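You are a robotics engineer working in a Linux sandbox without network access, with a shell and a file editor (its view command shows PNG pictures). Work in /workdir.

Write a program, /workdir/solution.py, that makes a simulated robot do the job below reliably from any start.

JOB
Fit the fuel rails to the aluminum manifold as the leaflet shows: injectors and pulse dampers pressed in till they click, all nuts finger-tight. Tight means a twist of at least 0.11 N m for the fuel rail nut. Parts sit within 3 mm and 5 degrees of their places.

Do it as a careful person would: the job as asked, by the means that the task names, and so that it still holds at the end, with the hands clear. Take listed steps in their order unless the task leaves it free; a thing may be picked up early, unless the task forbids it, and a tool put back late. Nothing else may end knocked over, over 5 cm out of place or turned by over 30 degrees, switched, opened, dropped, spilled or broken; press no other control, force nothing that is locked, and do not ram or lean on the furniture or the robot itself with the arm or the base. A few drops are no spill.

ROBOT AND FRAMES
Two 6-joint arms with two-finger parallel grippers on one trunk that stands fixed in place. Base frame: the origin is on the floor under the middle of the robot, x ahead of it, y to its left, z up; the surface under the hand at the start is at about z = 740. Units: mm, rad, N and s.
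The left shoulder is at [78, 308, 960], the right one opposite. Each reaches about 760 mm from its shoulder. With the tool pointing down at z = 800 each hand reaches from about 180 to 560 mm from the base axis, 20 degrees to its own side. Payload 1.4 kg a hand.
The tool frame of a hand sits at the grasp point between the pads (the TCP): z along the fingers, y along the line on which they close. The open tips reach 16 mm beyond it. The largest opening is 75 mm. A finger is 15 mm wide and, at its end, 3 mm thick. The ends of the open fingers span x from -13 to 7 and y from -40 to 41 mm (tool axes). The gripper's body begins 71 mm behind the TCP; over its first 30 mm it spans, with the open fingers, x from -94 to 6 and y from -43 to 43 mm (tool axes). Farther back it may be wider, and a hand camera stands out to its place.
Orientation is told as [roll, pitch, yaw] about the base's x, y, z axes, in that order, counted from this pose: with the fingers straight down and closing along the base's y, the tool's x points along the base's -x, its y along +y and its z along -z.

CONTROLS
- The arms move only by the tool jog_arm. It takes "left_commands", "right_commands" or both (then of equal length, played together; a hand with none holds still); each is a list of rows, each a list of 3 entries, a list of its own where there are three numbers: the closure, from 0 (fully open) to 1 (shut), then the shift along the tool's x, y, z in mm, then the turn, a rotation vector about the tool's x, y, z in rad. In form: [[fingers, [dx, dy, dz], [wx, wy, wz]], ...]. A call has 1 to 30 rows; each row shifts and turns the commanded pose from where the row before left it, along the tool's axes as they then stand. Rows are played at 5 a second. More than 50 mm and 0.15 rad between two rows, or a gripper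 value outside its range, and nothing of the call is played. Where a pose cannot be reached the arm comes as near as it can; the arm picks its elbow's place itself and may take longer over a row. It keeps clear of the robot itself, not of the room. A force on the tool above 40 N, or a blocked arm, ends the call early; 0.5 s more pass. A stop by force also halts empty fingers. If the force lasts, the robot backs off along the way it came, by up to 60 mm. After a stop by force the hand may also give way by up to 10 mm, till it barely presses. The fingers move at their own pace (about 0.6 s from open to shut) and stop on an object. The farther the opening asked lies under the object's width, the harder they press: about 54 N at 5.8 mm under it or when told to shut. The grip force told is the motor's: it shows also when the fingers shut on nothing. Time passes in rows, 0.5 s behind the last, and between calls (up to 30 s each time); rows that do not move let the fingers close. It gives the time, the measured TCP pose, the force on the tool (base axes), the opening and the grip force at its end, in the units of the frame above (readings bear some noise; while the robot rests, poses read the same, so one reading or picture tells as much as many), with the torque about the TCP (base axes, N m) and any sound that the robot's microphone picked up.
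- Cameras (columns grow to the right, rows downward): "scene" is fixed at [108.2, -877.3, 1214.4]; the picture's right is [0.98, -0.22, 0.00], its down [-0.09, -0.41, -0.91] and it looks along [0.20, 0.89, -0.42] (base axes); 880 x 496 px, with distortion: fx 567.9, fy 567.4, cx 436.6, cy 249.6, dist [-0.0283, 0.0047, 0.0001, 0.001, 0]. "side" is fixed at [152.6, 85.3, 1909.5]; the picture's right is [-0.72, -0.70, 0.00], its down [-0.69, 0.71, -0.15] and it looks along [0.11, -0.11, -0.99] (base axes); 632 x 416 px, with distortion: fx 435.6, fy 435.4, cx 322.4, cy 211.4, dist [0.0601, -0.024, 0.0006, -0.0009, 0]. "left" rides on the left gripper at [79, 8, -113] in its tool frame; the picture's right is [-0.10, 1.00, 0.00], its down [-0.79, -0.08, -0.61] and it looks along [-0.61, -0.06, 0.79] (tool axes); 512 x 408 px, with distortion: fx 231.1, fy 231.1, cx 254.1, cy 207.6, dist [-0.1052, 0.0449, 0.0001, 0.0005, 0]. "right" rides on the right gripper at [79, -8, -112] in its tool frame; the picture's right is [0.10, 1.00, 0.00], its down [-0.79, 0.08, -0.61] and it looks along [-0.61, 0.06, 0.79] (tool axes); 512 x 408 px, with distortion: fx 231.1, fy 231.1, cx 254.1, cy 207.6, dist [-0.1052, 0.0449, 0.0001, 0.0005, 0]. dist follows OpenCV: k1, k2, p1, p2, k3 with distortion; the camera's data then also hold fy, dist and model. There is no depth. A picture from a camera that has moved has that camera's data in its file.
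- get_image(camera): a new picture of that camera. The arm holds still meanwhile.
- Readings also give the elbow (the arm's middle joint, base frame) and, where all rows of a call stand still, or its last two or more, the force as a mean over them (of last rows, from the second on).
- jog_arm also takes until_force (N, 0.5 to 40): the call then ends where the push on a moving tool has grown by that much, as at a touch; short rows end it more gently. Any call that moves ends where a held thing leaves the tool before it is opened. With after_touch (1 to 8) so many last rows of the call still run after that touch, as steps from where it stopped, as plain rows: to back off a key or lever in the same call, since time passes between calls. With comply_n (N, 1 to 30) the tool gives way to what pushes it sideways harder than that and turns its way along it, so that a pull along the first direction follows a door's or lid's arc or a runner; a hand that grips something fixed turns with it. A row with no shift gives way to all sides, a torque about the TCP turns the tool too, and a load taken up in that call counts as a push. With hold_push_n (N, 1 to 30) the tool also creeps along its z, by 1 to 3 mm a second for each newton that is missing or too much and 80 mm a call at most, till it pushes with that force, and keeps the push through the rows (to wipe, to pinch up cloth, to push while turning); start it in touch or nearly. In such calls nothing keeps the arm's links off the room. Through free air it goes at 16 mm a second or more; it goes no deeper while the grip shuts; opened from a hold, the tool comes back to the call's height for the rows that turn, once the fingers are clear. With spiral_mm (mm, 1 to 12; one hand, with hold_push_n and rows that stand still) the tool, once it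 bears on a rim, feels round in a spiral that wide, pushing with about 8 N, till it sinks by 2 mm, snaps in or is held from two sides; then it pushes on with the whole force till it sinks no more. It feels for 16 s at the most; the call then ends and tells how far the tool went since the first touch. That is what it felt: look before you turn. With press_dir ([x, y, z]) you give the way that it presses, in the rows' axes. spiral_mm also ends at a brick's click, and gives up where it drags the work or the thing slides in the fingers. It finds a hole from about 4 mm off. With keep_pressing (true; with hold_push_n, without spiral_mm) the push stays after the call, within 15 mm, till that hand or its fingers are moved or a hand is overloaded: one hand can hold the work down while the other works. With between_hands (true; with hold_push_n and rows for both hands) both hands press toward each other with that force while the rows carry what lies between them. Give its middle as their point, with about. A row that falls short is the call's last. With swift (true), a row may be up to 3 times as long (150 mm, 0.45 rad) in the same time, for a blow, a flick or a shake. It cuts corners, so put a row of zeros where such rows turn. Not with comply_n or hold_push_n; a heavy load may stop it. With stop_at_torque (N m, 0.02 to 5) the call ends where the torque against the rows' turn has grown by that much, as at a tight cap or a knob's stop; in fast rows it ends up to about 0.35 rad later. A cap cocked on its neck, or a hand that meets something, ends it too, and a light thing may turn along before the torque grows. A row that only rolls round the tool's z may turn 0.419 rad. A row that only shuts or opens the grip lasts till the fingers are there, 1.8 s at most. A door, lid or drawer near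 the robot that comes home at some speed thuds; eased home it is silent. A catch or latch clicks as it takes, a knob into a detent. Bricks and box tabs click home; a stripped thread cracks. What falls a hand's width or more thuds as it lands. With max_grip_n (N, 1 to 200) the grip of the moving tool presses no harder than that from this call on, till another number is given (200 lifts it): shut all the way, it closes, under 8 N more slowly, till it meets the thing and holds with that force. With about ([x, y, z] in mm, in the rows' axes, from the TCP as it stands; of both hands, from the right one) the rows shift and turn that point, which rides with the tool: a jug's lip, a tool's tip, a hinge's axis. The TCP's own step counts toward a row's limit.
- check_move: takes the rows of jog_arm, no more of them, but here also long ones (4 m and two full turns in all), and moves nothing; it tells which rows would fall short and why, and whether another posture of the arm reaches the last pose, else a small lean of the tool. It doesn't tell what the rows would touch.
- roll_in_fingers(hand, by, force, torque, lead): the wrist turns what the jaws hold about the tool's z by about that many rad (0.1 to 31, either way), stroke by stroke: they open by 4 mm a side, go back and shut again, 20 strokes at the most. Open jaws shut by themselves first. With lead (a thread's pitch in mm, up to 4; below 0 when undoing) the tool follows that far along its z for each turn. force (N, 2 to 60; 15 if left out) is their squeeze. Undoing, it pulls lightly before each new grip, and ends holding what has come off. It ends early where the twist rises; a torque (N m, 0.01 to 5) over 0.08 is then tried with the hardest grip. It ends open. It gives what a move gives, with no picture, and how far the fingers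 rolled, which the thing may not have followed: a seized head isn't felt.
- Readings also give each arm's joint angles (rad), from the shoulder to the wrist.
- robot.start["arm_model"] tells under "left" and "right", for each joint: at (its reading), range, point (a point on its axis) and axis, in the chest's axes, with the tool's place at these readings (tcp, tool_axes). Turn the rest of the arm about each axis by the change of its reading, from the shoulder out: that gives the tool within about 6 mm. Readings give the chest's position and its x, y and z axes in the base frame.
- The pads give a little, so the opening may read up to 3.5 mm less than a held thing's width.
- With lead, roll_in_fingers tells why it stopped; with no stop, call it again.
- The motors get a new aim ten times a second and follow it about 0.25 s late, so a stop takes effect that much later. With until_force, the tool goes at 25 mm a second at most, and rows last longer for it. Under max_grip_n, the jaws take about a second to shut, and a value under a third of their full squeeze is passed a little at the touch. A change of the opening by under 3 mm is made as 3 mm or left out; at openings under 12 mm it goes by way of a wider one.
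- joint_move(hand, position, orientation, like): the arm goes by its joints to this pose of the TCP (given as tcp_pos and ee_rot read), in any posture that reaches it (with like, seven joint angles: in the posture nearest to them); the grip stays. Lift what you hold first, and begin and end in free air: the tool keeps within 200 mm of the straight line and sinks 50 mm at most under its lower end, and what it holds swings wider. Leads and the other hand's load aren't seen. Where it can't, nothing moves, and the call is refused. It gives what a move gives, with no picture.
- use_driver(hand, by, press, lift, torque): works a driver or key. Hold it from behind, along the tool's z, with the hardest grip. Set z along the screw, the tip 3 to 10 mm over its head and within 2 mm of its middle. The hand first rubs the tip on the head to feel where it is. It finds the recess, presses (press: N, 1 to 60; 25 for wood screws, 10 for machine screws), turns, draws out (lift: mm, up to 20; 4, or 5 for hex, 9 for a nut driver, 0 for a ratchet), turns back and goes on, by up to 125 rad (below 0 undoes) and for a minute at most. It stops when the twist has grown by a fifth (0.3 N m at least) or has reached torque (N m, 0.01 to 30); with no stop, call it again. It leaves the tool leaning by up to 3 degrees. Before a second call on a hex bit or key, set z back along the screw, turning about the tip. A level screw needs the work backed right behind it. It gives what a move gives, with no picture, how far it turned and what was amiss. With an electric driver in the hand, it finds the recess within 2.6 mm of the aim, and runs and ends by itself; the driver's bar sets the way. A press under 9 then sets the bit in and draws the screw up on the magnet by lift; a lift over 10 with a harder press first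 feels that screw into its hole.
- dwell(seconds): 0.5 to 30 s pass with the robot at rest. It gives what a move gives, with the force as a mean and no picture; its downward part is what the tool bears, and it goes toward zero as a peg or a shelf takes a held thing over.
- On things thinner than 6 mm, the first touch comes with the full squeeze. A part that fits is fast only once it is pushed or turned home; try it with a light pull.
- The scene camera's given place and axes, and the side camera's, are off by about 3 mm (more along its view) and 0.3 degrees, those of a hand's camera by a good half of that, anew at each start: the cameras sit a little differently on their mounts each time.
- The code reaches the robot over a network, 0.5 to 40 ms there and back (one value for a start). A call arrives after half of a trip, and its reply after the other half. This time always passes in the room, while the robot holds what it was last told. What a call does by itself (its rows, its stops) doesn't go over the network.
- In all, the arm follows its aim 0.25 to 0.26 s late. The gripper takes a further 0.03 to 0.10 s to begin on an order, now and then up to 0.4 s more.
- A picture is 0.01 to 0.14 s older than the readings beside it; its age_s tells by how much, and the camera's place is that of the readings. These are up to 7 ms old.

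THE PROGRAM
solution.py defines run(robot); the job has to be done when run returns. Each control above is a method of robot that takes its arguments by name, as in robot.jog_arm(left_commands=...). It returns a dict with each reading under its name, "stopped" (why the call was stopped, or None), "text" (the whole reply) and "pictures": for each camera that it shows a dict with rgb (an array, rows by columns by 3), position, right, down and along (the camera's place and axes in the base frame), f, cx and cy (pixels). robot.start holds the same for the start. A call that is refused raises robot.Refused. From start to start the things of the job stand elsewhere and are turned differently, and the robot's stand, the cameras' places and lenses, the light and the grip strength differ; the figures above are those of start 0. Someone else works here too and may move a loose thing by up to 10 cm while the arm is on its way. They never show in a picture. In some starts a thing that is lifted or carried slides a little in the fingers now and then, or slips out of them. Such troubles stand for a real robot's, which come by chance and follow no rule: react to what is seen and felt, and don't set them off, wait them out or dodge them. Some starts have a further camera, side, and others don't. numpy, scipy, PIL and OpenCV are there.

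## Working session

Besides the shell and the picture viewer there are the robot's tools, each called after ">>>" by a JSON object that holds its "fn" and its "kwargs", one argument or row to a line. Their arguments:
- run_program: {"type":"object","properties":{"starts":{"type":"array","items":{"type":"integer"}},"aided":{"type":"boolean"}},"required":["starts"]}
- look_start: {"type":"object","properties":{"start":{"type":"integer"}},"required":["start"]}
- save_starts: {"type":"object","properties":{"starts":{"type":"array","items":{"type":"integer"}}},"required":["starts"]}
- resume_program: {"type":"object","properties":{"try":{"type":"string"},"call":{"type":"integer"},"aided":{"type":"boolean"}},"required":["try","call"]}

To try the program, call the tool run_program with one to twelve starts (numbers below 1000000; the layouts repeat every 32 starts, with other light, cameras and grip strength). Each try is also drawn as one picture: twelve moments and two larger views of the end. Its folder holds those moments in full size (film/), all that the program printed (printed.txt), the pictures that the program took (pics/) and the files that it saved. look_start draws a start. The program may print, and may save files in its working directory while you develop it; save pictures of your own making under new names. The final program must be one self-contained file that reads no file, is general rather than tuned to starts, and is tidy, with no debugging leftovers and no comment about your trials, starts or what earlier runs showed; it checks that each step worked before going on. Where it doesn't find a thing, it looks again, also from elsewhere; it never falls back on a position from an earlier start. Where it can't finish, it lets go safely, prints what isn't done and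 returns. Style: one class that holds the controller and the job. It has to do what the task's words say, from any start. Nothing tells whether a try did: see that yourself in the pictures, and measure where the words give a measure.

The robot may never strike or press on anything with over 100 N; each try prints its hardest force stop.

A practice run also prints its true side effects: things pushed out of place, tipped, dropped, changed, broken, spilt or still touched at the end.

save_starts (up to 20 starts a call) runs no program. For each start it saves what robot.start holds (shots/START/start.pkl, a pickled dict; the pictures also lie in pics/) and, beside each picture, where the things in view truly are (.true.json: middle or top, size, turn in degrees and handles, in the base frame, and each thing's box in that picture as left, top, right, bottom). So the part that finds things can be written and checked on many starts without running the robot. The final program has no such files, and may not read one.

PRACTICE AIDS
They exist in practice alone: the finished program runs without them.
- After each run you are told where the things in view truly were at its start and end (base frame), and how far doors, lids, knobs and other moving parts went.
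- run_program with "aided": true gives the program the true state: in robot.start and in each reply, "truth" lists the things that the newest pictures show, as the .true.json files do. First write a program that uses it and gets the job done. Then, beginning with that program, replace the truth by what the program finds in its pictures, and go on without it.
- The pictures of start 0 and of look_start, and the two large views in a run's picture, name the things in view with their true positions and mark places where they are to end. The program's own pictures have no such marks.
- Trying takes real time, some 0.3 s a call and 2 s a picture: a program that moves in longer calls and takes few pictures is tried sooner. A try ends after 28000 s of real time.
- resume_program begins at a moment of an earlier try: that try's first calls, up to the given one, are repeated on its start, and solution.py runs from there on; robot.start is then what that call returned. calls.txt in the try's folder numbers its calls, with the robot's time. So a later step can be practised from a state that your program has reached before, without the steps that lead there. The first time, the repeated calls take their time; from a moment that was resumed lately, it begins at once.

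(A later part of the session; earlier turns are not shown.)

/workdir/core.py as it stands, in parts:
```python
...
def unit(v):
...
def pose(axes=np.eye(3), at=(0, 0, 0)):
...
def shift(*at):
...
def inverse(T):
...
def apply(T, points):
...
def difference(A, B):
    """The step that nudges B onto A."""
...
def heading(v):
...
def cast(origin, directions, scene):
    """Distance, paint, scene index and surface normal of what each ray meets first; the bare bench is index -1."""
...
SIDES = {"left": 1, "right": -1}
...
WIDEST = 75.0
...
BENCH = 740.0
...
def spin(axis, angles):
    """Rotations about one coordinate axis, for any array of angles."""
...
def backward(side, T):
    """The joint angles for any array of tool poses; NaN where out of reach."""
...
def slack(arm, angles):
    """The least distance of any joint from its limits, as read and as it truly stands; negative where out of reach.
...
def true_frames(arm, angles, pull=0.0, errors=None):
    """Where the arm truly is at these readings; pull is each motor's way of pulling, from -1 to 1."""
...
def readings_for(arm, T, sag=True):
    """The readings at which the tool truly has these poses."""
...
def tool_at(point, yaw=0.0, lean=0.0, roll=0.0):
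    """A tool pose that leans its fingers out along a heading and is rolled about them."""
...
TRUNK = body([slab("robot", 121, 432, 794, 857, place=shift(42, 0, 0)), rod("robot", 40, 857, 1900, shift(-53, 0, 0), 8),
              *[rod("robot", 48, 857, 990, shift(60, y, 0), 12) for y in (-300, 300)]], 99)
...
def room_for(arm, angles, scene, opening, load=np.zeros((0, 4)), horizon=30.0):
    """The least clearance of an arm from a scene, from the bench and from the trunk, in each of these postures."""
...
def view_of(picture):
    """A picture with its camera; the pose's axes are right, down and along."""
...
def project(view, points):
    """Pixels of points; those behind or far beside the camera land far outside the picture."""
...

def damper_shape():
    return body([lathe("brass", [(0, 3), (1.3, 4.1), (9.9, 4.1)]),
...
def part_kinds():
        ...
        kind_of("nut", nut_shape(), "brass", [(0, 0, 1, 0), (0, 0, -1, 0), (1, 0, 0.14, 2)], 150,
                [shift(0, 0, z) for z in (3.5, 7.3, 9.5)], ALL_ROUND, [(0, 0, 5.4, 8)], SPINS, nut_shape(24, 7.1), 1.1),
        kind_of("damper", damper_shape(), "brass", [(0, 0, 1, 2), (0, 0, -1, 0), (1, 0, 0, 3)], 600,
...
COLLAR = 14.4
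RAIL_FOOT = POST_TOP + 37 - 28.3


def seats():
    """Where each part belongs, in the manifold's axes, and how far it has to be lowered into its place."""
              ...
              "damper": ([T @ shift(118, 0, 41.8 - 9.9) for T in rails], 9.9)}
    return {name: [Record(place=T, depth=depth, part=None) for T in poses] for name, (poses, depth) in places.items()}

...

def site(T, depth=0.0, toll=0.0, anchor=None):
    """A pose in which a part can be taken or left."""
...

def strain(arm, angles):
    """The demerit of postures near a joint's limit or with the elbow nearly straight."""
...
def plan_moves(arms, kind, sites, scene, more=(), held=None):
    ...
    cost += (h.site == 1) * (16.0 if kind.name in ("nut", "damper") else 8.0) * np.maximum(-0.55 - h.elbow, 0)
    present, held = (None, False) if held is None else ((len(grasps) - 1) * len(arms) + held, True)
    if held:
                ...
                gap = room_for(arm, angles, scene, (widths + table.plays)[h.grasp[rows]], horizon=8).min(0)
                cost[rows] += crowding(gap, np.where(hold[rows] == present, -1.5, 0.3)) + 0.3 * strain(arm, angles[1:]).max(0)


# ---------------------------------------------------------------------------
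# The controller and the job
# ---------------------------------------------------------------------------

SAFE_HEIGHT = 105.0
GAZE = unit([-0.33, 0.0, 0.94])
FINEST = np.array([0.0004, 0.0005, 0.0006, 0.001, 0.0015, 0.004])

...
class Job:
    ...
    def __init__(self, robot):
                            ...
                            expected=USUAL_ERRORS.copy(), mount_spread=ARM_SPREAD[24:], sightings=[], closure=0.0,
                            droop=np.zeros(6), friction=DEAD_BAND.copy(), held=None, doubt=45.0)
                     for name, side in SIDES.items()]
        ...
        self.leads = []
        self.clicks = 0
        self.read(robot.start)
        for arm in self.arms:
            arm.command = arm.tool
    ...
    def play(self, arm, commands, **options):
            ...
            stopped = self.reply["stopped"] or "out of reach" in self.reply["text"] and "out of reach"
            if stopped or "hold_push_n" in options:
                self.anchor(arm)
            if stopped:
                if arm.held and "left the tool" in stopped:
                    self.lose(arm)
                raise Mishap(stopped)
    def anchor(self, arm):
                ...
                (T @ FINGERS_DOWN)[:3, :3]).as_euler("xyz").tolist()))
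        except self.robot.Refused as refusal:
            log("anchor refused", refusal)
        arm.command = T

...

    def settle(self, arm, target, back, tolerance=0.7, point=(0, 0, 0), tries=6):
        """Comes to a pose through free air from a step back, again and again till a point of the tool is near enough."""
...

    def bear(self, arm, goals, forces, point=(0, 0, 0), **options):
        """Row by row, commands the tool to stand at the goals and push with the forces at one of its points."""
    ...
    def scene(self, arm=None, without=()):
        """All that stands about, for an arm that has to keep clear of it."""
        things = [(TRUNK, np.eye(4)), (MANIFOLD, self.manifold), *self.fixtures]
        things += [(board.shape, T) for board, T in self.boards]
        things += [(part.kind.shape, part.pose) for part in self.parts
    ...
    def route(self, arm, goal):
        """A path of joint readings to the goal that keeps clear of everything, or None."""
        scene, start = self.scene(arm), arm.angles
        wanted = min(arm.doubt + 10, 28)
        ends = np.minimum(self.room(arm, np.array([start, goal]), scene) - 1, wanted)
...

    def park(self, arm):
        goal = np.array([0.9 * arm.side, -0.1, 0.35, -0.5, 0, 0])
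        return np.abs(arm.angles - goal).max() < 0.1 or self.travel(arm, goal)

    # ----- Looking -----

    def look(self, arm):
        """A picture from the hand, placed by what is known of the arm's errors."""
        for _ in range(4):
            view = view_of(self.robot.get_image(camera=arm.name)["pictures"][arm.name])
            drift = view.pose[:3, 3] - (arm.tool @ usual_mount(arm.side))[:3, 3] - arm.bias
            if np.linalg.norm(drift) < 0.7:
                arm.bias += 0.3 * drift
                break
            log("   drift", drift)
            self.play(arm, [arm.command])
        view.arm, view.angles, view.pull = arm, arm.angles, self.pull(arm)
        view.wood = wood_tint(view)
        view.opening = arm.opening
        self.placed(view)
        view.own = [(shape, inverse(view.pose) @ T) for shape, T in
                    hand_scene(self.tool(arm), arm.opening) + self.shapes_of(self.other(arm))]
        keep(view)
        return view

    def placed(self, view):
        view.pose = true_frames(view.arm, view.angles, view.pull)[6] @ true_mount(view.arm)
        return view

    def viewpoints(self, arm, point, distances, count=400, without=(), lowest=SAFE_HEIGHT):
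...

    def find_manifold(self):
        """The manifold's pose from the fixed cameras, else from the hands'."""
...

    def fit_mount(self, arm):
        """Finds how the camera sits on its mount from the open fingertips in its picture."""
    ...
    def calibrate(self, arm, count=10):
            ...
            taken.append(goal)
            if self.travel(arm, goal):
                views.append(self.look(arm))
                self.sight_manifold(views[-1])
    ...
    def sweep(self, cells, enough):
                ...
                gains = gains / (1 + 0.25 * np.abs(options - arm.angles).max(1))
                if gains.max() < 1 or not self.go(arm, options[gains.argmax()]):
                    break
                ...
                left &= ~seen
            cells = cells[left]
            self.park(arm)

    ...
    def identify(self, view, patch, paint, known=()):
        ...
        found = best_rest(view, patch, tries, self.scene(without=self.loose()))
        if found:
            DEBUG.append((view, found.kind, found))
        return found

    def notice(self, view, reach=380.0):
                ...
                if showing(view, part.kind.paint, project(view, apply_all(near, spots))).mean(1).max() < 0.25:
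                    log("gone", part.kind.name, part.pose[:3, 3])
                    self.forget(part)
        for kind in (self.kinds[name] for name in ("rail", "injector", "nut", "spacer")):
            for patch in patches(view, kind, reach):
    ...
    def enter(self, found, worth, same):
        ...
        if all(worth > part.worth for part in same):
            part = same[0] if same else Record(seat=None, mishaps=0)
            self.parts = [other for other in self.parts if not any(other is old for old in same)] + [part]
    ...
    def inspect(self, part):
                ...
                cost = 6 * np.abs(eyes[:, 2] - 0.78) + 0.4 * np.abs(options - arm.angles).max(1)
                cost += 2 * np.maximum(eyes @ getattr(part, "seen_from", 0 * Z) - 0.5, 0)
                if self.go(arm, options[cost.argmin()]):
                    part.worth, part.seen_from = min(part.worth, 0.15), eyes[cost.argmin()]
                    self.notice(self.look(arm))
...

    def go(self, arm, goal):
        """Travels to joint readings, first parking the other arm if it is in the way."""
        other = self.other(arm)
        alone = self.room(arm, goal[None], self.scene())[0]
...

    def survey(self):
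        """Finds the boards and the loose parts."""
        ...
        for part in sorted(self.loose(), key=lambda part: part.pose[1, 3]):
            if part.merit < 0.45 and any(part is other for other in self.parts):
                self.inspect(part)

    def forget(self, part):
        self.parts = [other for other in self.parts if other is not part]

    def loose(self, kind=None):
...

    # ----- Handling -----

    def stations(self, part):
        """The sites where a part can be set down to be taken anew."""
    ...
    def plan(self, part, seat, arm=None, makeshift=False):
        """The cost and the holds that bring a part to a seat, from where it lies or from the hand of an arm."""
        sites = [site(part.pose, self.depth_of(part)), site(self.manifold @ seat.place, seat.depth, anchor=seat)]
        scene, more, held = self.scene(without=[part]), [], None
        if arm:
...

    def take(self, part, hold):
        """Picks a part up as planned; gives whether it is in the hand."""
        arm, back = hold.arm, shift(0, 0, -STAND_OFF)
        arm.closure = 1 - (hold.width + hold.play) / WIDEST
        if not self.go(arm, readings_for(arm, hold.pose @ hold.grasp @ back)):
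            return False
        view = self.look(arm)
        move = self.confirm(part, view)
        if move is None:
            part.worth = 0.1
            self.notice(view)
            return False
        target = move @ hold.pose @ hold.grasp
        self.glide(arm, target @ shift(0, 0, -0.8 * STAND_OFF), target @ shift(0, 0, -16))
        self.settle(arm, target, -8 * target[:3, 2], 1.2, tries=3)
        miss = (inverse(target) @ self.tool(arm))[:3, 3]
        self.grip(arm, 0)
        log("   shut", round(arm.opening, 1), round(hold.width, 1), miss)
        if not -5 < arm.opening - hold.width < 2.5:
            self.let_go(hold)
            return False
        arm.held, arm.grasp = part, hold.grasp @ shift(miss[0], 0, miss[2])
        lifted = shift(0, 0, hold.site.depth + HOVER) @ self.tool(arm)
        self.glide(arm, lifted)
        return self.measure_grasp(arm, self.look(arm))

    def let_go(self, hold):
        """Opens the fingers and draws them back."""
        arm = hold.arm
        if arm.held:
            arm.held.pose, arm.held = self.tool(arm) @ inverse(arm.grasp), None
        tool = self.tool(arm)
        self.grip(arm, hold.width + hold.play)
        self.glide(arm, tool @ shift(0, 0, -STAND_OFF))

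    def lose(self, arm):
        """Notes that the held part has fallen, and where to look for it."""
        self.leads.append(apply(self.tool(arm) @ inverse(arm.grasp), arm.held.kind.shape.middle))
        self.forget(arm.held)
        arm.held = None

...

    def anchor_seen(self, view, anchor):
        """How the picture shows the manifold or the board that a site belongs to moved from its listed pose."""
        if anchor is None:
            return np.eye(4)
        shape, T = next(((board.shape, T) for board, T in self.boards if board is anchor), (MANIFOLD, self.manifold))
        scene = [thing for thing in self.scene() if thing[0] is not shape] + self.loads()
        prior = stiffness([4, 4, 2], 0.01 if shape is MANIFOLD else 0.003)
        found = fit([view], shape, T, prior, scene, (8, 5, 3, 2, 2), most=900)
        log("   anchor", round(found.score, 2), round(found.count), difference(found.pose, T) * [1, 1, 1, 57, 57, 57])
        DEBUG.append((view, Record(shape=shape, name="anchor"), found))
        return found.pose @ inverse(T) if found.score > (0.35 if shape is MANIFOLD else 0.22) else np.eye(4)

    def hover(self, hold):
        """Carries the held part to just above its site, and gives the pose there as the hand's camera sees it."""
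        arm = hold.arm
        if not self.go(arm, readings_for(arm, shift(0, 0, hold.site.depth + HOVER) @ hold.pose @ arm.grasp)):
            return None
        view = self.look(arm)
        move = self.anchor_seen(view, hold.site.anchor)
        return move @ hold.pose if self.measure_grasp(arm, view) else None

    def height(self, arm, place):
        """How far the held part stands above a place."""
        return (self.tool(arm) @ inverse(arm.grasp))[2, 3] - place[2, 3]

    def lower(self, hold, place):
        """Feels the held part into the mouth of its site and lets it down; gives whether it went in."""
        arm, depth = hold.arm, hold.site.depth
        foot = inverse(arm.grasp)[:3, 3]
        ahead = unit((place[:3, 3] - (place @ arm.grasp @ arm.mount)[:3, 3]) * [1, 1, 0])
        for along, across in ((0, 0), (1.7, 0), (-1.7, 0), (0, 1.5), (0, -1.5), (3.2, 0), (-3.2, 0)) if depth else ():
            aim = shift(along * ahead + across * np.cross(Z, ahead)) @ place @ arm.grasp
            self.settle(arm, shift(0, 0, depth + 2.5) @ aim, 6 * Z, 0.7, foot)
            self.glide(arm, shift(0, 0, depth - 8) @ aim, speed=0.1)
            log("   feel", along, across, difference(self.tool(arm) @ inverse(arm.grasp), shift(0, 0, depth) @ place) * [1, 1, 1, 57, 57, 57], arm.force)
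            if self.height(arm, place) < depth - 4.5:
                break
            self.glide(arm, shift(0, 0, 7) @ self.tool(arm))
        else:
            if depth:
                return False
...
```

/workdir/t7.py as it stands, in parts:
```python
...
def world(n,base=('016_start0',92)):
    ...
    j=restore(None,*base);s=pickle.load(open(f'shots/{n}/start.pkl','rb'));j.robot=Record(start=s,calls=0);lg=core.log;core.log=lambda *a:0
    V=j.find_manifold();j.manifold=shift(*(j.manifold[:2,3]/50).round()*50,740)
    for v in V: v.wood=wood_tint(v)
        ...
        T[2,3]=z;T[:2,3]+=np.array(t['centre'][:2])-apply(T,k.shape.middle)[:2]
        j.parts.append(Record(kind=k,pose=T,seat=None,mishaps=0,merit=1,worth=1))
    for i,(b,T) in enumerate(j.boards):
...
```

```bash
cd /workdir; cat > /tmp/e2.py <<'EOF'
from ed import *
# ---------------- planner
between('f_plan.py','def site(T','def strain','''def site(T, depth=0.0, toll=0.0, anchor=None, shunned=()):
    """A pose in which a part can be taken or left; shunned lists the arms and tool poses that failed there."""
    return Record(pose=T, depth=depth, toll=toll, anchor=anchor, shunned=shunned)


''')
sub('f_plan.py','''                cost[rows] += crowding(gap, np.where(hold[rows] == present, -1.5, 0.3)) + 0.3 * strain(arm, angles[1:]).max(0)
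''','''                cost[rows] += crowding(gap, np.where(hold[rows] == present, -1.5, 0.3)) + 0.3 * strain(arm, angles[1:]).max(0)
                middle = apply(sites[0].pose, kind.shape.middle)
                sights = (true_frames(arm, angles[1])[:, 6] @ arm.mount)[:, :3, 3] - middle
                hidden = cast(middle, unit(sights), scene)[0] < np.linalg.norm(sights, axis=1)
                cost[rows] += 6.0 * hidden * (h.site[rows] == 0)
''')
sub('f_plan.py','''    present, held = (None''','''    for index in (0, 1):
        for arm, tool in sites[index].shunned:
            rows = np.flatnonzero((h.site == index) & (h.arm == (arm is arms[1])))
            unlike = (((h.poses[h.rows[rows]] @ grasps[h.grasp[rows]] - tool)[:, :3] * [1, 1, 1, 0.02]) ** 2).sum((1, 2))
            cost[rows] += 3.0 * np.exp(-unlike / 0.3)
    present, held = (None''')
sub('d_parts.py','[Record(place=T, depth=depth, part=None) for T in poses]','[Record(place=T, depth=depth, part=None, done=False, shunned=[]) for T in poses]')
sub('d_parts.py','''    return {name: [Record(place=T, depth=depth, part=None, done=False, shunned=[]) for T in poses] for name, (poses, depth) in places.items()}''',
'''    return {name: [Record(place=T, depth=depth, part=None, done=False, shunned=[]) for T in poses]
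            for name, (poses, depth) in places.items()}''')
sub('d_parts.py','''RAIL_FOOT = POST_TOP + 37 - 28.3
''','''RAIL_FOOT = POST_TOP + 37 - 28.3
TAB_TOP = RAIL_FOOT + 30.9
PITCH = 1.25
''')
# ---------------- job
sub('g_job.py','''SAFE_HEIGHT = 105.0
''','''SAFE_HEIGHT = 105.0
PATIENCE = 6000.0  # seconds after which the job is given up
''')
sub('g_job.py','held=None, doubt=45.0)','held=None, way_out=None, doubt=45.0)')
sub('g_job.py','''            if stopped or "hold_push_n" in options:
                self.anchor(arm)
            if stopped:
''','''            if stopped:
                self.anchor(arm)
''')
sub('g_job.py','''        except self.robot.Refused as refusal:
            log("anchor refused", refusal)
''','''        except self.robot.Refused:
            self.read(self.robot.dwell(seconds=0.5))
''')
between('g_job.py','    def settle(self','    def bear(','''    def settle(self, arm, target, back, tolerance=0.7, point=(0, 0, 0), tries=3):
        """Comes to a pose through free air from a step back, again and again till a point of the tool is near enough.

        Gives the shift by which the aim has to be led there.
        """
        aim = np.zeros(3)
        for attempt in range(tries):
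            self.glide(arm, shift(aim + back) @ target, shift(aim) @ target)
            self.learn_lag(arm, readings_for(arm, shift(aim + back) @ target))
            miss = apply(target, point) - apply(self.tool(arm), point)
            if np.linalg.norm(miss - 0.7 * unit(back) * (unit(back) @ miss)) < tolerance * (1 + 0.15 * attempt):
                break
            aim = np.clip(aim + 0.45 * miss, -3, 3)
        log("      settle", attempt + 1, miss)
        return shift(aim)

''')
sub('g_job.py','''        things = [(TRUNK, np.eye(4)), (MANIFOLD, self.manifold), *self.fixtures]
''','''        things = [(TRUNK, np.eye(4)), *self.fixtures] + [(MANIFOLD, self.manifold)] * (self.manifold is not None)
''')
sub('g_job.py','''        scene, start = self.scene(arm), arm.angles
''','''        if slack(arm, goal) < -0.05:
            return None
        scene, start = self.scene(arm), arm.angles
''')
between('g_job.py','    def park(self','    # ----- Looking','''    def park(self, arm):
        goal = np.array([0.9 * arm.side, -0.1, 0.35, -0.5, 0, 0])
        return np.abs(arm.angles - goal).max() < 0.1 or self.travel(arm, goal)

    def go(self, arm, goal):
        """Travels to joint readings, first parking the other arm if it is in the way."""
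        if slack(arm, goal) < -0.05:
            raise Mishap("out of reach")
        alone = self.room(arm, goal[None], self.scene())[0]
        if self.room(arm, goal[None], self.scene(arm))[0] < min(alone, 25) - 0.1:
            self.park(self.other(arm))
        if not (self.travel(arm, goal) or self.park(self.other(arm)) and self.travel(arm, goal)):
            raise Mishap("no clear way")

    def attempt(self, step, *arguments):
        """Does a step and gives whether it worked; after a mishap the hands back off from their work."""
        try:
            step(*arguments)
            return True
        except (Mishap, self.robot.Refused) as mishap:
            log("MISHAP", step.__name__, mishap)
            self.trouble = mishap
        for arm in self.arms:
            way_out, arm.way_out = arm.way_out, None
            if way_out:
                self.attempt(way_out)
        return False

''')
between('g_job.py','    def go(self, arm, goal):\n        """Travels to joint readings, first parking the other arm if it is in the way."""\n        other','    def survey','')
between('g_job.py','    def find_manifold(self)','    def fit_mount','''    def fixed_views(self, fresh=True):
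        """Pictures from the cameras that stand in the room."""
        pictures = {name: picture for name, picture in self.robot.start["pictures"].items() if name not in SIDES}
        if fresh:
            pictures = {name: self.robot.get_image(camera=name)["pictures"][name] for name in pictures}
        views = [view_of(picture) for picture in pictures.values()]
        for view in views:
            view.wood = wood_tint(view)
        return views

    def find_manifold(self, views):
        """Seeks the manifold all over these pictures; gives whether it was found."""
        prior = stiffness([20, 20, 0.1], [1e-3, 1e-3, 0.1])
        scene = [thing for arm in self.arms for thing in self.shapes_of(arm)] * (self.manifold is not None)
        best = max((fit([view], MANIFOLD, spot_manifold(view), prior, scene, (4, 3, 2, 2)) for view in views),
                   key=lambda found: found.score)
        log("manifold", best.scores, best.pose[:3, 3], heading(best.pose[:3, 0]))
        if best.score > 0.3:
            self.move_manifold(best.pose)
        return best.score > 0.3

    def move_manifold(self, T):
        """Lists the manifold, with all that is fitted to it, at a new pose."""
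        for part in self.parts:
            if part.seat:
                part.pose = levelled(T) @ inverse(self.manifold) @ part.pose
        self.manifold = levelled(T)

    def seek_manifold(self):
        """Looks for the manifold with the arms out of the way, then from the hands."""
        for arm in self.arms:
            self.attempt(self.park, arm)
        if self.find_manifold(self.fixed_views()):
            return
        for arm in self.arms:
            self.go(arm, backward(arm.side, tool_at((380, 80 * arm.side, BENCH + 230), -0.3 * arm.side, 0.1)))
            if self.find_manifold([self.look(arm)]):
                return
            self.park(arm)
        raise Mishap("the manifold isn't seen")

''')
sub('g_job.py','''            if self.travel(arm, goal):
                views.append(self.look(arm))''','''            if self.attempt(self.go, arm, goal):
                views.append(self.look(arm))''')
sub('g_job.py','''not self.go(arm, options[gains.argmax()])''','''not self.attempt(self.go, arm, options[gains.argmax()])''')
sub('g_job.py','''            cells = cells[left]
            self.park(arm)''','''            cells = cells[left]
            self.attempt(self.park, arm)''')
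sub('g_job.py','''if self.go(arm, options[cost.argmin()]):''','''if self.attempt(self.go, arm, options[cost.argmin()]):''')
sub('g_job.py','Record(seat=None, mishaps=0)','Record(seat=None, shunned=[], seen_from=0 * Z)')
sub('g_job.py','getattr(part, "seen_from", 0 * Z)','part.seen_from')
sub('g_job.py','''                    log("gone", part.kind.name, part.pose[:3, 3])
                    self.forget(part)''','''                    log("gone", part.kind.name, part.pose[:3, 3])
                    self.forget(part)
                    self.leads.append(spots.mean(0))''')
sub('g_job.py','''        if found:
            DEBUG.append((view, found.kind, found))
''','')
sub('g_job.py','''    def forget(self, part):''','''    def search(self, kind):
        """Looks for the missing parts of a kind: round the places where things were lost, else all over the bench."""
        cells, leads, self.leads = bench_cells(), self.leads, []
        regions = [cells[np.linalg.norm(cells[:, :2] - lead[:2], axis=1) < reach] for lead in leads for reach in (50, 140)]
        wanted = sum(seat.part is None for seat in self.seats[kind.name]) if leads else len(self.loose(kind)) + 1
        for region in regions or [cells]:
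            if len(self.loose(kind)) < wanted:
                for view in self.sweep(region, len(region) // 150):
                    self.notice(view)
                    if len(self.loose(kind)) >= wanted:
                        break
        self.leads = []

    def forget(self, part):''')
sub('g_job.py','''            if part.merit < 0.45 and any(part is other for other in self.parts):
                self.inspect(part)
''','''            if part.merit < 0.45 and any(part is other for other in self.parts):
                self.inspect(part)
        self.leads = []
        log("PARTS", *[f"\\n  {p.kind.name} {apply(p.pose, p.kind.shape.middle).round()} up {p.pose[2, 2]:.1f} m {p.merit:.2f} w {p.worth:.2f}" for p in self.parts])
''')
sub('g_job.py','''        self.clicks = 0
''','''        self.clicks = 0
        self.trouble = None
''')
# ---------------- handling
sub('h_hand.py','''        sites = [site(part.pose, self.depth_of(part)), site(self.manifold @ seat.place, seat.depth, anchor=seat)]
''','''        sites = [site(part.pose, self.depth_of(part), shunned=part.shunned),
                 site(self.manifold @ seat.place, seat.depth, anchor=seat, shunned=seat.shunned)]
''')
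between('h_hand.py','    def take(self','    def anchor_seen','''    def take(self, part, hold):
        """Picks a part up as planned."""
        arm, target = hold.arm, hold.pose @ hold.grasp
        part.shunned.append((arm, target))
        arm.closure = 1 - (hold.width + hold.play) / WIDEST
        self.go(arm, readings_for(arm, target @ shift(0, 0, -STAND_OFF)))
        view = self.look(arm)
        if shown(view, apply(part.pose, part.kind.spots), self.scene(without=[part])).mean() > 0.2:
            move = self.confirm(part, view)
            if move is None:
                self.doubt(part, view)
                raise Mishap("the part isn't where it was")
            target = move @ target
        arm.way_out = lambda: self.let_go(hold)
        self.glide(arm, target @ shift(0, 0, -0.8 * STAND_OFF), target @ shift(0, 0, -16))
        self.settle(arm, target, -8 * target[:3, 2], 1.1)
        miss = (inverse(target) @ self.tool(arm))[:3, 3]
        self.grip(arm, 0, max_grip_n=200)
        log("   shut", round(arm.opening, 1), round(hold.width, 1), miss)
        if not -5 < arm.opening - hold.width < 2.5:
            part.worth = 0.1
            raise Mishap("the fingers didn't meet the part as they should")
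        arm.held, arm.grasp, arm.way_out = part, hold.grasp @ shift(miss[0], 0, miss[2]), None
        arm.source, arm.taken_at = hold, self.tool(arm)
        self.glide(arm, shift(0, 0, hold.site.depth + HOVER) @ self.tool(arm))
        self.measure_grasp(arm, self.look(arm))

    def doubt(self, part, view):
        """Lets a picture show a listed part anew; if it doesn't, the part has to be looked for."""
        part.worth = 0.1
        self.notice(view)
        if part.worth <= 0.1 and any(part is other for other in self.parts) and not self.inspect(part):
            self.leads.append(apply(part.pose, part.kind.shape.middle))

    def let_go(self, hold):
        """Opens the fingers and draws them back."""
        arm, tool = hold.arm, self.tool(hold.arm)
        if arm.held:
            arm.held.pose, arm.held = tool @ inverse(arm.grasp), None
        arm.way_out = None
        self.grip(arm, hold.width + hold.play)
        self.glide(arm, tool @ shift(0, 0, -STAND_OFF))

    def put_back(self, arm):
        """Returns the held part to where it was taken."""
        part, hold = arm.held, arm.source
        self.go(arm, readings_for(arm, shift(0, 0, hold.site.depth + HOVER) @ arm.taken_at))
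        self.settle(arm, shift(0, 0, hold.site.depth + 3) @ arm.taken_at, 6 * Z)
        self.glide(arm, arm.taken_at, speed=0.15)
        self.let_go(hold)
        self.doubt(part, self.look(arm))

    def lose(self, arm):
        """Notes that the held part has fallen, and where to look for it."""
        self.leads.append(apply(self.tool(arm) @ inverse(arm.grasp), arm.held.kind.shape.middle))
        self.forget(arm.held)
        arm.held = None

''')
between('h_hand.py','    def anchor_seen',None,'''    def anchor_seen(self, view, anchor):
        """How the picture shows the manifold or the board that a site belongs to moved from its listed pose."""
        if anchor is None:
            return np.eye(4)
        shape, T = next(((board.shape, T) for board, T in self.boards if board is anchor), (MANIFOLD, self.manifold))
        scene = [thing for thing in self.scene() if thing[0] is not shape] + self.loads()
        prior = stiffness([4, 4, 2], 0.01 if shape is MANIFOLD else 0.003)
        found = fit([view], shape, T, prior, scene, (8, 5, 3, 2, 2), most=900)
        if found.score < 0.45 and shape is MANIFOLD:
            wider = fit([view], shape, T, stiffness([15, 15, 2], [0.01, 0.01, 0.06]), scene, (24, 16, 10, 6, 4, 3, 2, 2))
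            found = max(found, wider, key=lambda found: found.score)
        move = found.pose @ inverse(T)
        log("   anchor", round(found.score, 2), round(found.count), difference(found.pose, T) * [1, 1, 1, 57, 57, 57])
        DEBUG.append((view, Record(shape=shape, name="anchor"), found))
        if shape is not MANIFOLD:
            return move if found.score > 0.22 else np.eye(4)
        if found.score < 0.35 and found.count > 25:
            self.astray = True
            raise Mishap("the manifold isn't where it was")
        if found.score > 0.45 and np.linalg.norm(difference(found.pose, T) * [1, 1, 0, 0, 0, 120]) > 6:
            self.move_manifold(found.pose)
            raise Mishap("the manifold has moved")
        return move if found.score >= 0.35 else np.eye(4)

    def sight(self, hold):
        """Measures the held part and its site in one picture; gives the pose that the part is to take."""
        arm = hold.arm
        view = self.look(arm)
        move = self.anchor_seen(view, hold.site.anchor)
        if not (self.measure_grasp(arm, view) or self.measure_grasp(arm, view, 2.5)):
            arm.unsure += 1
            raise Mishap("the part isn't seen in the fingers")
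        return move @ hold.pose

    def offset(self, arm, place):
        """How far the held part's foot stands from a place."""
        return (self.tool(arm) @ inverse(arm.grasp) - place)[:3, 3]

    def rise(self, arm, place, height):
        """Lifts the hand straight up till its part would be so high over a place."""
        self.glide(arm, shift(0, 0, max(height - self.offset(arm, place)[2], 1)) @ self.tool(arm))

    def hover(self, hold):
        """Carries the held part to just above its site, and gives the pose that it is to take there."""
        arm, height = hold.arm, hold.site.depth + HOVER
        self.go(arm, readings_for(arm, shift(0, 0, height) @ hold.pose @ arm.grasp))
        place = self.sight(hold)
        arm.way_out = lambda: self.rise(arm, place, height)
        return place

    def lower(self, hold, place):
        """Feels the held part into the mouth of its site, here and there, and lets it down."""
        arm, depth = hold.arm, hold.site.depth
        foot = inverse(arm.grasp)[:3, 3]
        ahead = unit((place[:3, 3] - (place @ arm.grasp @ arm.mount)[:3, 3]) * [1, 1, 0])
        for along, across in PECKS if depth else ():
            aim = shift(along * ahead + across * np.cross(Z, ahead)) @ place @ arm.grasp
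            aim = self.settle(arm, shift(0, 0, depth + 3) @ aim, 6 * Z, 0.7, foot) @ aim
            self.glide(arm, shift(0, 0, depth - 8) @ aim, speed=0.1)
            if self.offset(arm, place)[2] > depth - 5.5:
                self.bear(arm, [shift(0, 0, depth - 3) @ aim] * 4, np.outer([4, 5, 6, 6], -Z), foot)
            off = self.offset(arm, place)
            log("   feel", along, across, off - depth * Z, arm.force)
            if off[2] < depth - 5 and np.hypot(*off[:2]) < 5:
                break
            self.rise(arm, place, depth + 7)
        else:
            if depth:
                raise Mishap("the part doesn't go in")
        here = self.tool(arm) if depth else place @ arm.grasp
        self.glide(arm, shift(0, 0, (place @ arm.grasp)[2, 3] - here[2, 3] - 1.5) @ here, speed=0.15)
        log("   down", difference(self.tool(arm) @ inverse(arm.grasp), place) * [1, 1, 1, 57, 57, 57], arm.force)

    def press(self, arm, most):
        """Pushes the held part down, harder and harder till it clicks, and eases off."""
        here, foot, clicks = self.tool(arm), inverse(arm.grasp)[:3, 3], self.clicks
        for low in np.arange(0, most, 8.0):
            self.bear(arm, [here] * 4, np.outer(low + np.array([3, 6, 8, 8]), -Z), foot)
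            log("   press", low + 8, difference(self.tool(arm), here) * [1, 1, 1, 57, 57, 57], arm.force)
            if self.clicks > clicks:
                break
        self.bear(arm, [here] * 4, np.outer([0.6 * low, 0.3 * low, 1, 1], -Z), foot)

    def holds_fast(self, arm):
        """Whether the held part withstands a light pull."""
        here, foot = self.tool(arm), inverse(arm.grasp)[:3, 3]
        self.bear(arm, [here] * 5, np.outer([2, 4, 6, 6, 6], Z), foot)
        risen = (self.tool(arm) - here)[2, 3]
        self.glide(arm, here, speed=0.15)
        log("   pull", risen)
        return risen < 4.5

    def push_home(self, hold, place):
        """Presses an injector or a damper in till it clicks."""
        arm, clicks = hold.arm, self.clicks
        self.lower(hold, place)
        if self.clicks == clicks:
            try:
                self.press(arm, 32)
            except Mishap:
                if not arm.held:
                    raise
        if self.clicks == clicks and not (self.offset(arm, place)[2] < 3 and self.holds_fast(arm)):
            raise Mishap("the part doesn't click")

    def slip_on(self, hold, place):
        """Lets a spacer or a rail down its studs till it stands."""
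        arm = hold.arm
        self.lower(hold, place)
        if arm.held.kind.name == "rail" or self.offset(arm, place)[2] > 3:
            self.press(arm, 16 if arm.held.kind.name == "rail" else 8)
        if arm.held.kind.name == "rail":
            place, cups = self.sight(hold), [(-90, 0, 0), (90, 0, 0)]
            gaps = apply(self.tool(arm) @ inverse(arm.grasp), cups) - apply(place, cups)
            log("   cups", *gaps)
            if np.linalg.norm(gaps, axis=1).max() > 4.5:
                raise Mishap("the rail doesn't sit on the injectors")
        elif self.offset(arm, place)[2] > 4:
            raise Mishap("the spacer doesn't go down")

    def start_nut(self, hold, place):
        """Sets a nut on the tip of its stud and lets it find the middle."""
        arm = hold.arm
        foot, target = inverse(arm.grasp)[:3, 3], place @ arm.grasp
        for _ in range(6):
            aim = self.settle(arm, shift(0, 0, 4) @ target, 6 * Z, 0.7, foot) @ target
            self.glide(arm, shift(0, 0, -2) @ aim, speed=0.1)
            self.bear(arm, [aim] * 3, np.outer([3, 4, 4], -Z), foot)
            off = self.offset(arm, place)
            log("   on stud", off, arm.force)
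            if np.hypot(*off[:2]) < 1.5 and abs(off[2]) < 3.5:
                return
            self.rise(arm, place, 8)
        raise Mishap("the nut doesn't come to rest on its stud")

    def install(self, hold):
        """Puts the held part into its seat."""
        arm, part, seat = hold.arm, hold.arm.held, hold.site.anchor
        seat.shunned.append((arm, hold.pose @ arm.grasp))
        insert = {"spacer": self.slip_on, "rail": self.slip_on, "nut": self.start_nut}.get(part.kind.name, self.push_home)
        insert(hold, self.hover(hold))
        part.pose, part.seat, seat.part, arm.held = self.manifold @ seat.place, seat, part, None
        seat.done, seat.shunned = part.kind.name != "nut", []
        self.let_go(hold)

    def leave(self, hold):
        """Sets the held part down at a station."""
        part, place = hold.arm.held, self.hover(hold)
        self.lower(hold, place)
        self.let_go(hold)
        part.pose, part.shunned = place, []

    # ----- Tightening -----

    def stroke_of(self, arm, place, grasp, scene):
        """The widest turn of the hand about a nut's axis: the heading that it starts from, its width and its strain."""
        yaws = np.radians(np.arange(0, 360, 5))
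        angles = readings_for(arm, np.array([shift(0, 0, up) @ place for up in (0, 25)])[:, None] @ spin(2, yaws) @ grasp)
        free = (slack(arm, angles) > 0.035).all(0) & (angles[0, :, 2] > -1.05)
        if free.any():
            free[free] = room_for(arm, angles[0, free], scene, NUT_GAP, horizon=4) > 1
        runs = [list(rows) for able, rows in itertools.groupby(range(144), lambda k: free[k % 72]) if able]
        rows = np.array(max(runs, key=len, default=[0]))
        steps = min(len(rows) - 1, 36)
        steps -= steps % 12 if steps >= 12 else 0
        strains = np.convolve(np.nan_to_num(strain(arm, angles[0, rows % 72])), np.ones(steps + 1) / (steps + 1), "valid")
        return np.radians(5 * rows[strains.argmin() + steps]), np.radians(5 * steps), strains.min()

    def plan_strokes(self, seat):
        """The best way to turn the nut of a seat."""
        place = self.manifold @ shift(*seat.place[:2, 3], TAB_TOP)
        scene, ways = self.scene(without=[seat.part]), []
        for arm, grasp in itertools.product(self.arms, TURNING_GRASPS):
            start, width, demerit = self.stroke_of(arm, place, grasp, scene)
            demerit += 0.5 * np.arccos(-grasp[2, 2]) + sum(np.exp(-((grasp - T)[:3, :3] ** 2).sum() / 0.05)
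                                                           for other, T in seat.shunned if other is arm)
            if width > 0.6:
                ways.append((demerit + 3 / width, Record(arm=arm, grasp=grasp, start=start, width=width)))
        if not ways:
            raise Mishap("no hand can turn the nut")
        return min(ways, key=lambda way: way[0])[1]

    def sight_nut(self, arm, seat):
        """The pose of a nut on its stud as the hand's camera sees it, in the manifold's axes' heading."""
        nut, view = seat.part, self.look(arm)
        move = self.anchor_seen(view, seat)
        scene, fits = self.scene(without=[nut]), []
        for height in np.linspace(TAB_TOP, seat.place[2, 3], 4):
            T = move @ self.manifold @ shift(*seat.place[:2, 3], height)
            fits.append(fit([view], ROUND_NUT, T, stiffness([0.8, 0.8, 3], 0.01), scene, (4, 3, 2, 2), most=200))
        found = max(fits, key=lambda found: found.score)
        spots = apply(found.pose, nut.kind.spots)
        spots = spots[shown(view, spots, scene)]
        brass = showing(view, "brass", project(view, spots[None])).mean() if len(spots) > 8 else 1.0
        height = apply(inverse(move @ self.manifold), found.pose[:3, 3])[2]
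        log("   nut", round(found.score, 2), round(brass, 2), round(height - TAB_TOP, 1))
        DEBUG.append((view, Record(shape=ROUND_NUT, name="nut"), found))
        if brass < 0.3:
            self.forget(nut)
            self.leads.append(nut.pose[:3, 3])
            seat.part, seat.shunned = None, []
            raise Mishap("the nut isn't on its stud")
        nut.pose = self.manifold @ shift(*seat.place[:2, 3], np.clip(height, TAB_TOP, seat.place[2, 3]))
        return move @ nut.pose

    def tighten(self, seat):
        """Runs a nut down its stud, stroke by stroke, till it is so tight that the fingers ride up its corners."""
        way = self.plan_strokes(seat)
        arm, end, firm = way.arm, way.start - way.width, 0
        log("STROKES", arm.name, np.degrees([way.start, way.width, np.arcsin(way.grasp[2, 0])]))
        seat.shunned.append((arm, way.grasp))
        place, turned = seat.part.pose, np.inf

        def at(yaw, up=0.0):
            return shift(0, 0, up) @ place @ spin(2, yaw) @ way.grasp

        def back_off():
            self.grip(arm, NUT_GAP, max_grip_n=200)
            self.glide(arm, shift(0, 0, 22) @ self.tool(arm))

        arm.closure = 1 - NUT_GAP / WIDEST
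        self.go(arm, readings_for(arm, at(way.start, 22)))
        arm.way_out = back_off
        for stroke in range(int(70 / max(way.width, 1.0))):
            if turned > 8:
                place, turned = self.sight_nut(arm, seat), 0.0
            left = (seat.part.pose[2, 3] - BENCH - TAB_TOP) - turned * PITCH / (2 * np.pi)
            miss = (at(way.start) - self.tool(arm))[:3, 3]
            if np.linalg.norm(miss) > 1.8:
                self.settle(arm, at(way.start), 4 * Z, 1.2)
            self.grip(arm, 0, max_grip_n=NUT_GRIP)
            if not 10 < arm.opening < 15.8:
                raise Mishap("the fingers didn't meet the nut as they should")
            openings, drop = [arm.opening], min(way.width * PITCH / (2 * np.pi), max(left, 0))
            yaws = np.linspace(way.start, end, int(np.ceil(way.width / 0.36)) + 1)[1:]
            poses = [at(yaw, -drop * (way.start - yaw) / way.width) for yaw in yaws]
            for leg in [poses] if left > 1.3 else [[T] for T in poses]:
                self.glide(arm, *leg, speed=0.8, push=3.0 * (left > 6.5))
                openings.append(arm.opening)
                if left <= 1.3 and arm.opening > min(openings) + 0.55:
                    firm += 1
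                    break
            log("   stroke", stroke, round(left, 1), miss, np.array(openings), arm.moment[2])
            self.grip(arm, NUT_GAP)
            if firm == 2:
                break
            place, turned = shift(0, 0, -drop) @ place, turned + way.width
            now = way.start - (way.start - heading((inverse(place) @ self.tool(arm) @ inverse(way.grasp))[:3, 0]) + 0.5) % (2 * np.pi) + 0.5
            self.glide(arm, *[at(yaw) for yaw in np.linspace(now, way.start, len(yaws) + 1)[1:]], speed=1.0)
            self.learn_lag(arm, readings_for(arm, at(way.start - 0.2)))
        arm.way_out = None
        back_off()
        self.sight_nut(arm, seat)
        if firm < 2 or seat.part.pose[2, 3] - BENCH - TAB_TOP > 2:
            raise Mishap("the nut isn't tight")
        seat.done = True

    # ----- The steps of the leaflet -----

    def fetch(self, kind, seat):
        """Picks up the part that is best brought to a seat."""
        if self.leads or not self.loose(kind):
            self.search(kind)
        for part in self.loose(kind):
            if part.worth < (0.45 if kind.paint == "brass" else 0.15) and not part.seen_from.any():
                self.inspect(part)
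        for makeshift in (False, True, True):
            plans = [(self.plan(part, seat, makeshift=makeshift), part) for part in self.loose(kind)]
            plans = [(cost + 3 * len(part.shunned), holds, part) for (cost, holds), part in plans if holds]
            if plans:
                cost, holds, part = min(plans, key=lambda plan: plan[0])
                log("PLAN", kind.name, np.array([plan[0] for plan in plans]), " | ".join(map(tell, holds)))
                if len(part.shunned) >= 4:
                    self.forget(part)
                    raise Mishap("the part can't be picked up")
                holds[0].arm.unsure = 0
                return self.take(part, holds[0])
        for part in self.loose(kind):
            self.inspect(part)
        self.search(kind)
        raise Mishap("no part is within reach")

    def deliver(self, arm, seat):
        """Brings the held part to its seat, or to the next station on its way there."""
        cost, holds = self.plan(arm.held, seat, arm)
        log("PLAN", round(cost, 1), " | ".join(map(tell, holds)))
        if not holds or arm.unsure > 1:
            self.put_back(arm)
        elif len(holds) == 1:
            self.install(holds[0])
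        else:
            self.leave(holds[0])

    def fill(self, kind, seat):
        """Works at a seat till it is done, going on from wherever a mishap leaves things."""
        for _ in range(24):
            if self.reply["clock"] > PATIENCE:
                raise Mishap("time is up")
            arm = next((arm for arm in self.arms if arm.held), None)
            if self.astray:
                self.astray = not self.attempt(self.seek_manifold)
            elif arm:
                self.attempt(self.deliver, arm, seat)
            elif seat.part:
                self.attempt(self.tighten, seat)
            else:
                self.attempt(self.fetch, kind, seat)
            if seat.done:
                log("DONE", kind.name)
                return
        raise Mishap(self.trouble)

    def get_bearings(self):
        """Finds the manifold, learns the arms' errors by it, and finds all else on the bench."""
        views = self.fixed_views(fresh=False)
        for arm in self.arms:
            self.fit_mount(arm)
        if not self.find_manifold(views):
            self.seek_manifold()
        self.fixtures = [(wedge(420), self.manifold @ shift(140, 0, 0))]
        for arm in self.arms:
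            self.attempt(self.park, arm)
        for arm in self.arms:
            views += self.calibrate(arm)[::2]
            self.attempt(self.park, arm)
            if len(arm.sightings) < 4:
                raise Mishap("the manifold isn't seen from the hands")
        self.find_leaflet(views)
        self.survey()

    def assemble(self):
        self.get_bearings()
        HOOK[0](self, "bearings")
        for name, row in self.seats.items():
            for seat in row:
                self.fill(self.kinds[name], seat)
            HOOK[0](self, name)

    def run(self):
        """Does the job as far as it can be done, and ends with the hands empty and clear."""
        if not self.attempt(self.assemble):
            left = {name: sum(not seat.done for seat in row) for name, row in self.seats.items()}
            print(f"Not done ({self.trouble}):", ", ".join(f"{count} x {name}" for name, count in left.items() if count))
        for arm in self.arms:
            if arm.held:
                self.attempt(self.put_back, arm)
            self.attempt(self.park, arm)


def run(robot):
    Job(robot).run()
''')
sub('h_hand.py','''
    # ----- Handling -----
''','''
    # ----- Handling -----
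''')
sub('g_job.py','''        self.trouble = None
''','''        self.trouble = None
        self.astray = False
''')
sub('g_job.py','held=None, way_out=None, doubt=45.0)','held=None, unsure=0, way_out=None,\n                            doubt=45.0)')
sub('g_job.py','''GAZE =''','''PECKS = [(0, 0), (1.6, 0), (-1.6, 0), (0, 1.4), (0, -1.4), (3, 0), (-3, 0)]  # along and across the line of sight
NUT_GAP = 28.0   # the opening of the fingers as they swing back round a nut
NUT_GRIP = 32.0  # with this squeeze the fingers ride up a nut's corners at about 0.3 N m
GAZE =''')
sub('d_parts.py','''def damper_shape():''','''ROUND_NUT = nut_shape(24, 7.1)


def damper_shape():''')
sub('d_parts.py','SPINS, nut_shape(24, 7.1), 1.1)','SPINS, ROUND_NUT, 1.1)')
EOF
PYTHONPATH=/workdir python /tmp/e2.py 2>&1 | tail -3; grep -n "def spiral\|def fitted\|def height" src/*.py
cat > exp.py <<'EOF'
from spy import *
LIMIT=2400
def run(robot):
    j=Job(Spy(robot));core.JOB[0]=j;core.DEBUG=Dbg();core.HOOK[0]=checkpoint
    try: j.run()
    except Exception: traceback.print_exc()
    log('END',round(time.time()-core.T0),'s real')
EOF
python -c "import spy"; python -m pyflakes core.py 2>&1 | head; grep -n "^def run" core.py dev.py
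```

```text
python3.13: No module named pyflakes
core.py:2253:def run(robot):
```

```bash
cd /workdir; cat > /tmp/e3.py <<'EOF'
from ed import *
between('h_hand.py','            openings, drop = [arm.opening]','        arm.way_out = None\n        back_off()','''            openings, drop = [arm.opening], min(way.width * PITCH / (2 * np.pi), max(left, 0))
            yaws = np.linspace(way.start, end, int(np.ceil(way.width / 0.36)) + 1)
            for leg in [yaws[1:]] if left > 1.3 else yaws[1:, None]:
                self.glide(arm, *[at(yaw, -drop * (way.start - yaw) / way.width) for yaw in leg], speed=0.8,
                           push=3.0 * (left > 6.5))
                openings.append(arm.opening)
                if left <= 1.3 and arm.opening > min(openings) + 0.55:
                    firm += 1
                    break
            log("   stroke", stroke, round(left, 1), miss, np.array(openings), arm.moment[2])
            if firm == 2:
                break
            self.grip(arm, NUT_GAP)
            place, turned = shift(0, 0, -drop) @ place, turned + way.width
            self.glide(arm, *[at(yaw) for yaw in yaws[yaws > leg[-1]][::-1]], speed=1.0)
            self.learn_lag(arm, readings_for(arm, at(way.start - 0.2)))
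''')
EOF
PYTHONPATH=/workdir python /tmp/e3.py; sed -i 's/Record(kind=k,pose=T,seat=None,mishaps=0,merit=1,worth=1)/Record(kind=k,pose=T,seat=None,shunned=[],merit=1,worth=1)/; s/V=j.find_manifold();/j.seats=seats();j.parts=[];j.manifold=None;V=j.fixed_views(False);j.find_manifold(V);/' t7.py; export OMP_NUM_THREADS=1; timeout 500 python t7.py "[0,3,5,13,22,27]" injector,spacer,rail,nut; cat > /tmp/t.py <<'EOF'
import sys;sys.path.insert(0,'/workdir')
from t7 import *
for n in (0,13):
    j=world(n)
    for name in('injector','spacer','rail','nut'):
        for s in j.seats[name]:
            p=Record(kind=j.kinds[name],pose=j.manifold@s.place,seat=s);s.part=p;j.parts.append(p)
    for s in j.seats['nut']:
        t=time.time();w=j.plan_strokes(s);print(n,j.manifold[:2,3],w.arm.name,np.degrees([w.start,w.width,np.arcsin(w.grasp[2,0])]),time.time()-t)
EOF
python /tmp/t.py
```

```text
0 [400.  50.] 4 11 6 17 17 m 21 | 4 4 4 4 | 4 4 | 5 5 5 5 | 35s
3 [400.   0.] 11 11 12 17 17 m 21 | 4 4 4 4 | 4 4 | 5 5 5 m 16 | 38s
5 [450. 100.] 11 17 16 m 15 m 16 m 23 | 4 4 4 4 | 4 4 | 5 5 5 5 | 33s
13 [400.  50.] 11 11 11 11 17 18 | 4 4 4 4 | 4 4 | 5 5 5 5 | 39s
22 [400. 100.] 11 11 17 17 17 m 20 | 4 4 4 4 | 4 4 | 5 5 5 | 24s
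27 [450.  -0.] 4 11 11 11 13 12 | 4 4 4 4 | 4 4 | 5 5 5 12 | 32s
0 [400.  50.] left [385. 120. -18.] 0.3331484794616699
0 [400.  50.] left [425. 180.  -6.] 0.35271310806274414
0 [400.  50.] left [395. 180.  -6.] 0.5721521377563477
0 [400.  50.] left [405. 180.  -6.] 0.541780948638916
13 [400.  50.] left [385. 120. -18.] 0.32425594329833984
13 [400.  50.] left [425. 180.  -6.] 0.3093545436859131
13 [400.  50.] left [395. 180.  -6.] 0.5654580593109131
13 [400.  50.] left [405. 180.  -6.] 0.5380969047546387
```

```bash
cd /workdir; cat exp.py; diff stub.py solution.py && echo stub ok; ls runs | tail -3; cat > lg.sh <<'EOF'
#!/bin/sh
# lg.sh RUN : short account of each start
for d in runs/$1_start*; do echo "== $d $(grep -c DONE $d/out.txt) done; $(tail -1 $d/out.txt | cut -c1-80)"; grep -E "MISHAP|Not done|Error|WATCHDOG|REFUSED|thud|crack" $d/out.txt | cut -c1-${2:-130} | head -${3:-14}; done
EOF
chmod +x lg.sh
```

```text
from spy import *
LIMIT=2400
def run(robot):
    j=Job(Spy(robot));core.JOB[0]=j;core.DEBUG=Dbg();core.HOOK[0]=checkpoint
    try: j.run()
    except Exception: traceback.print_exc()
    log('END',round(time.time()-core.T0),'s real')
stub ok
029_start0
030_start0
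031_start0
```

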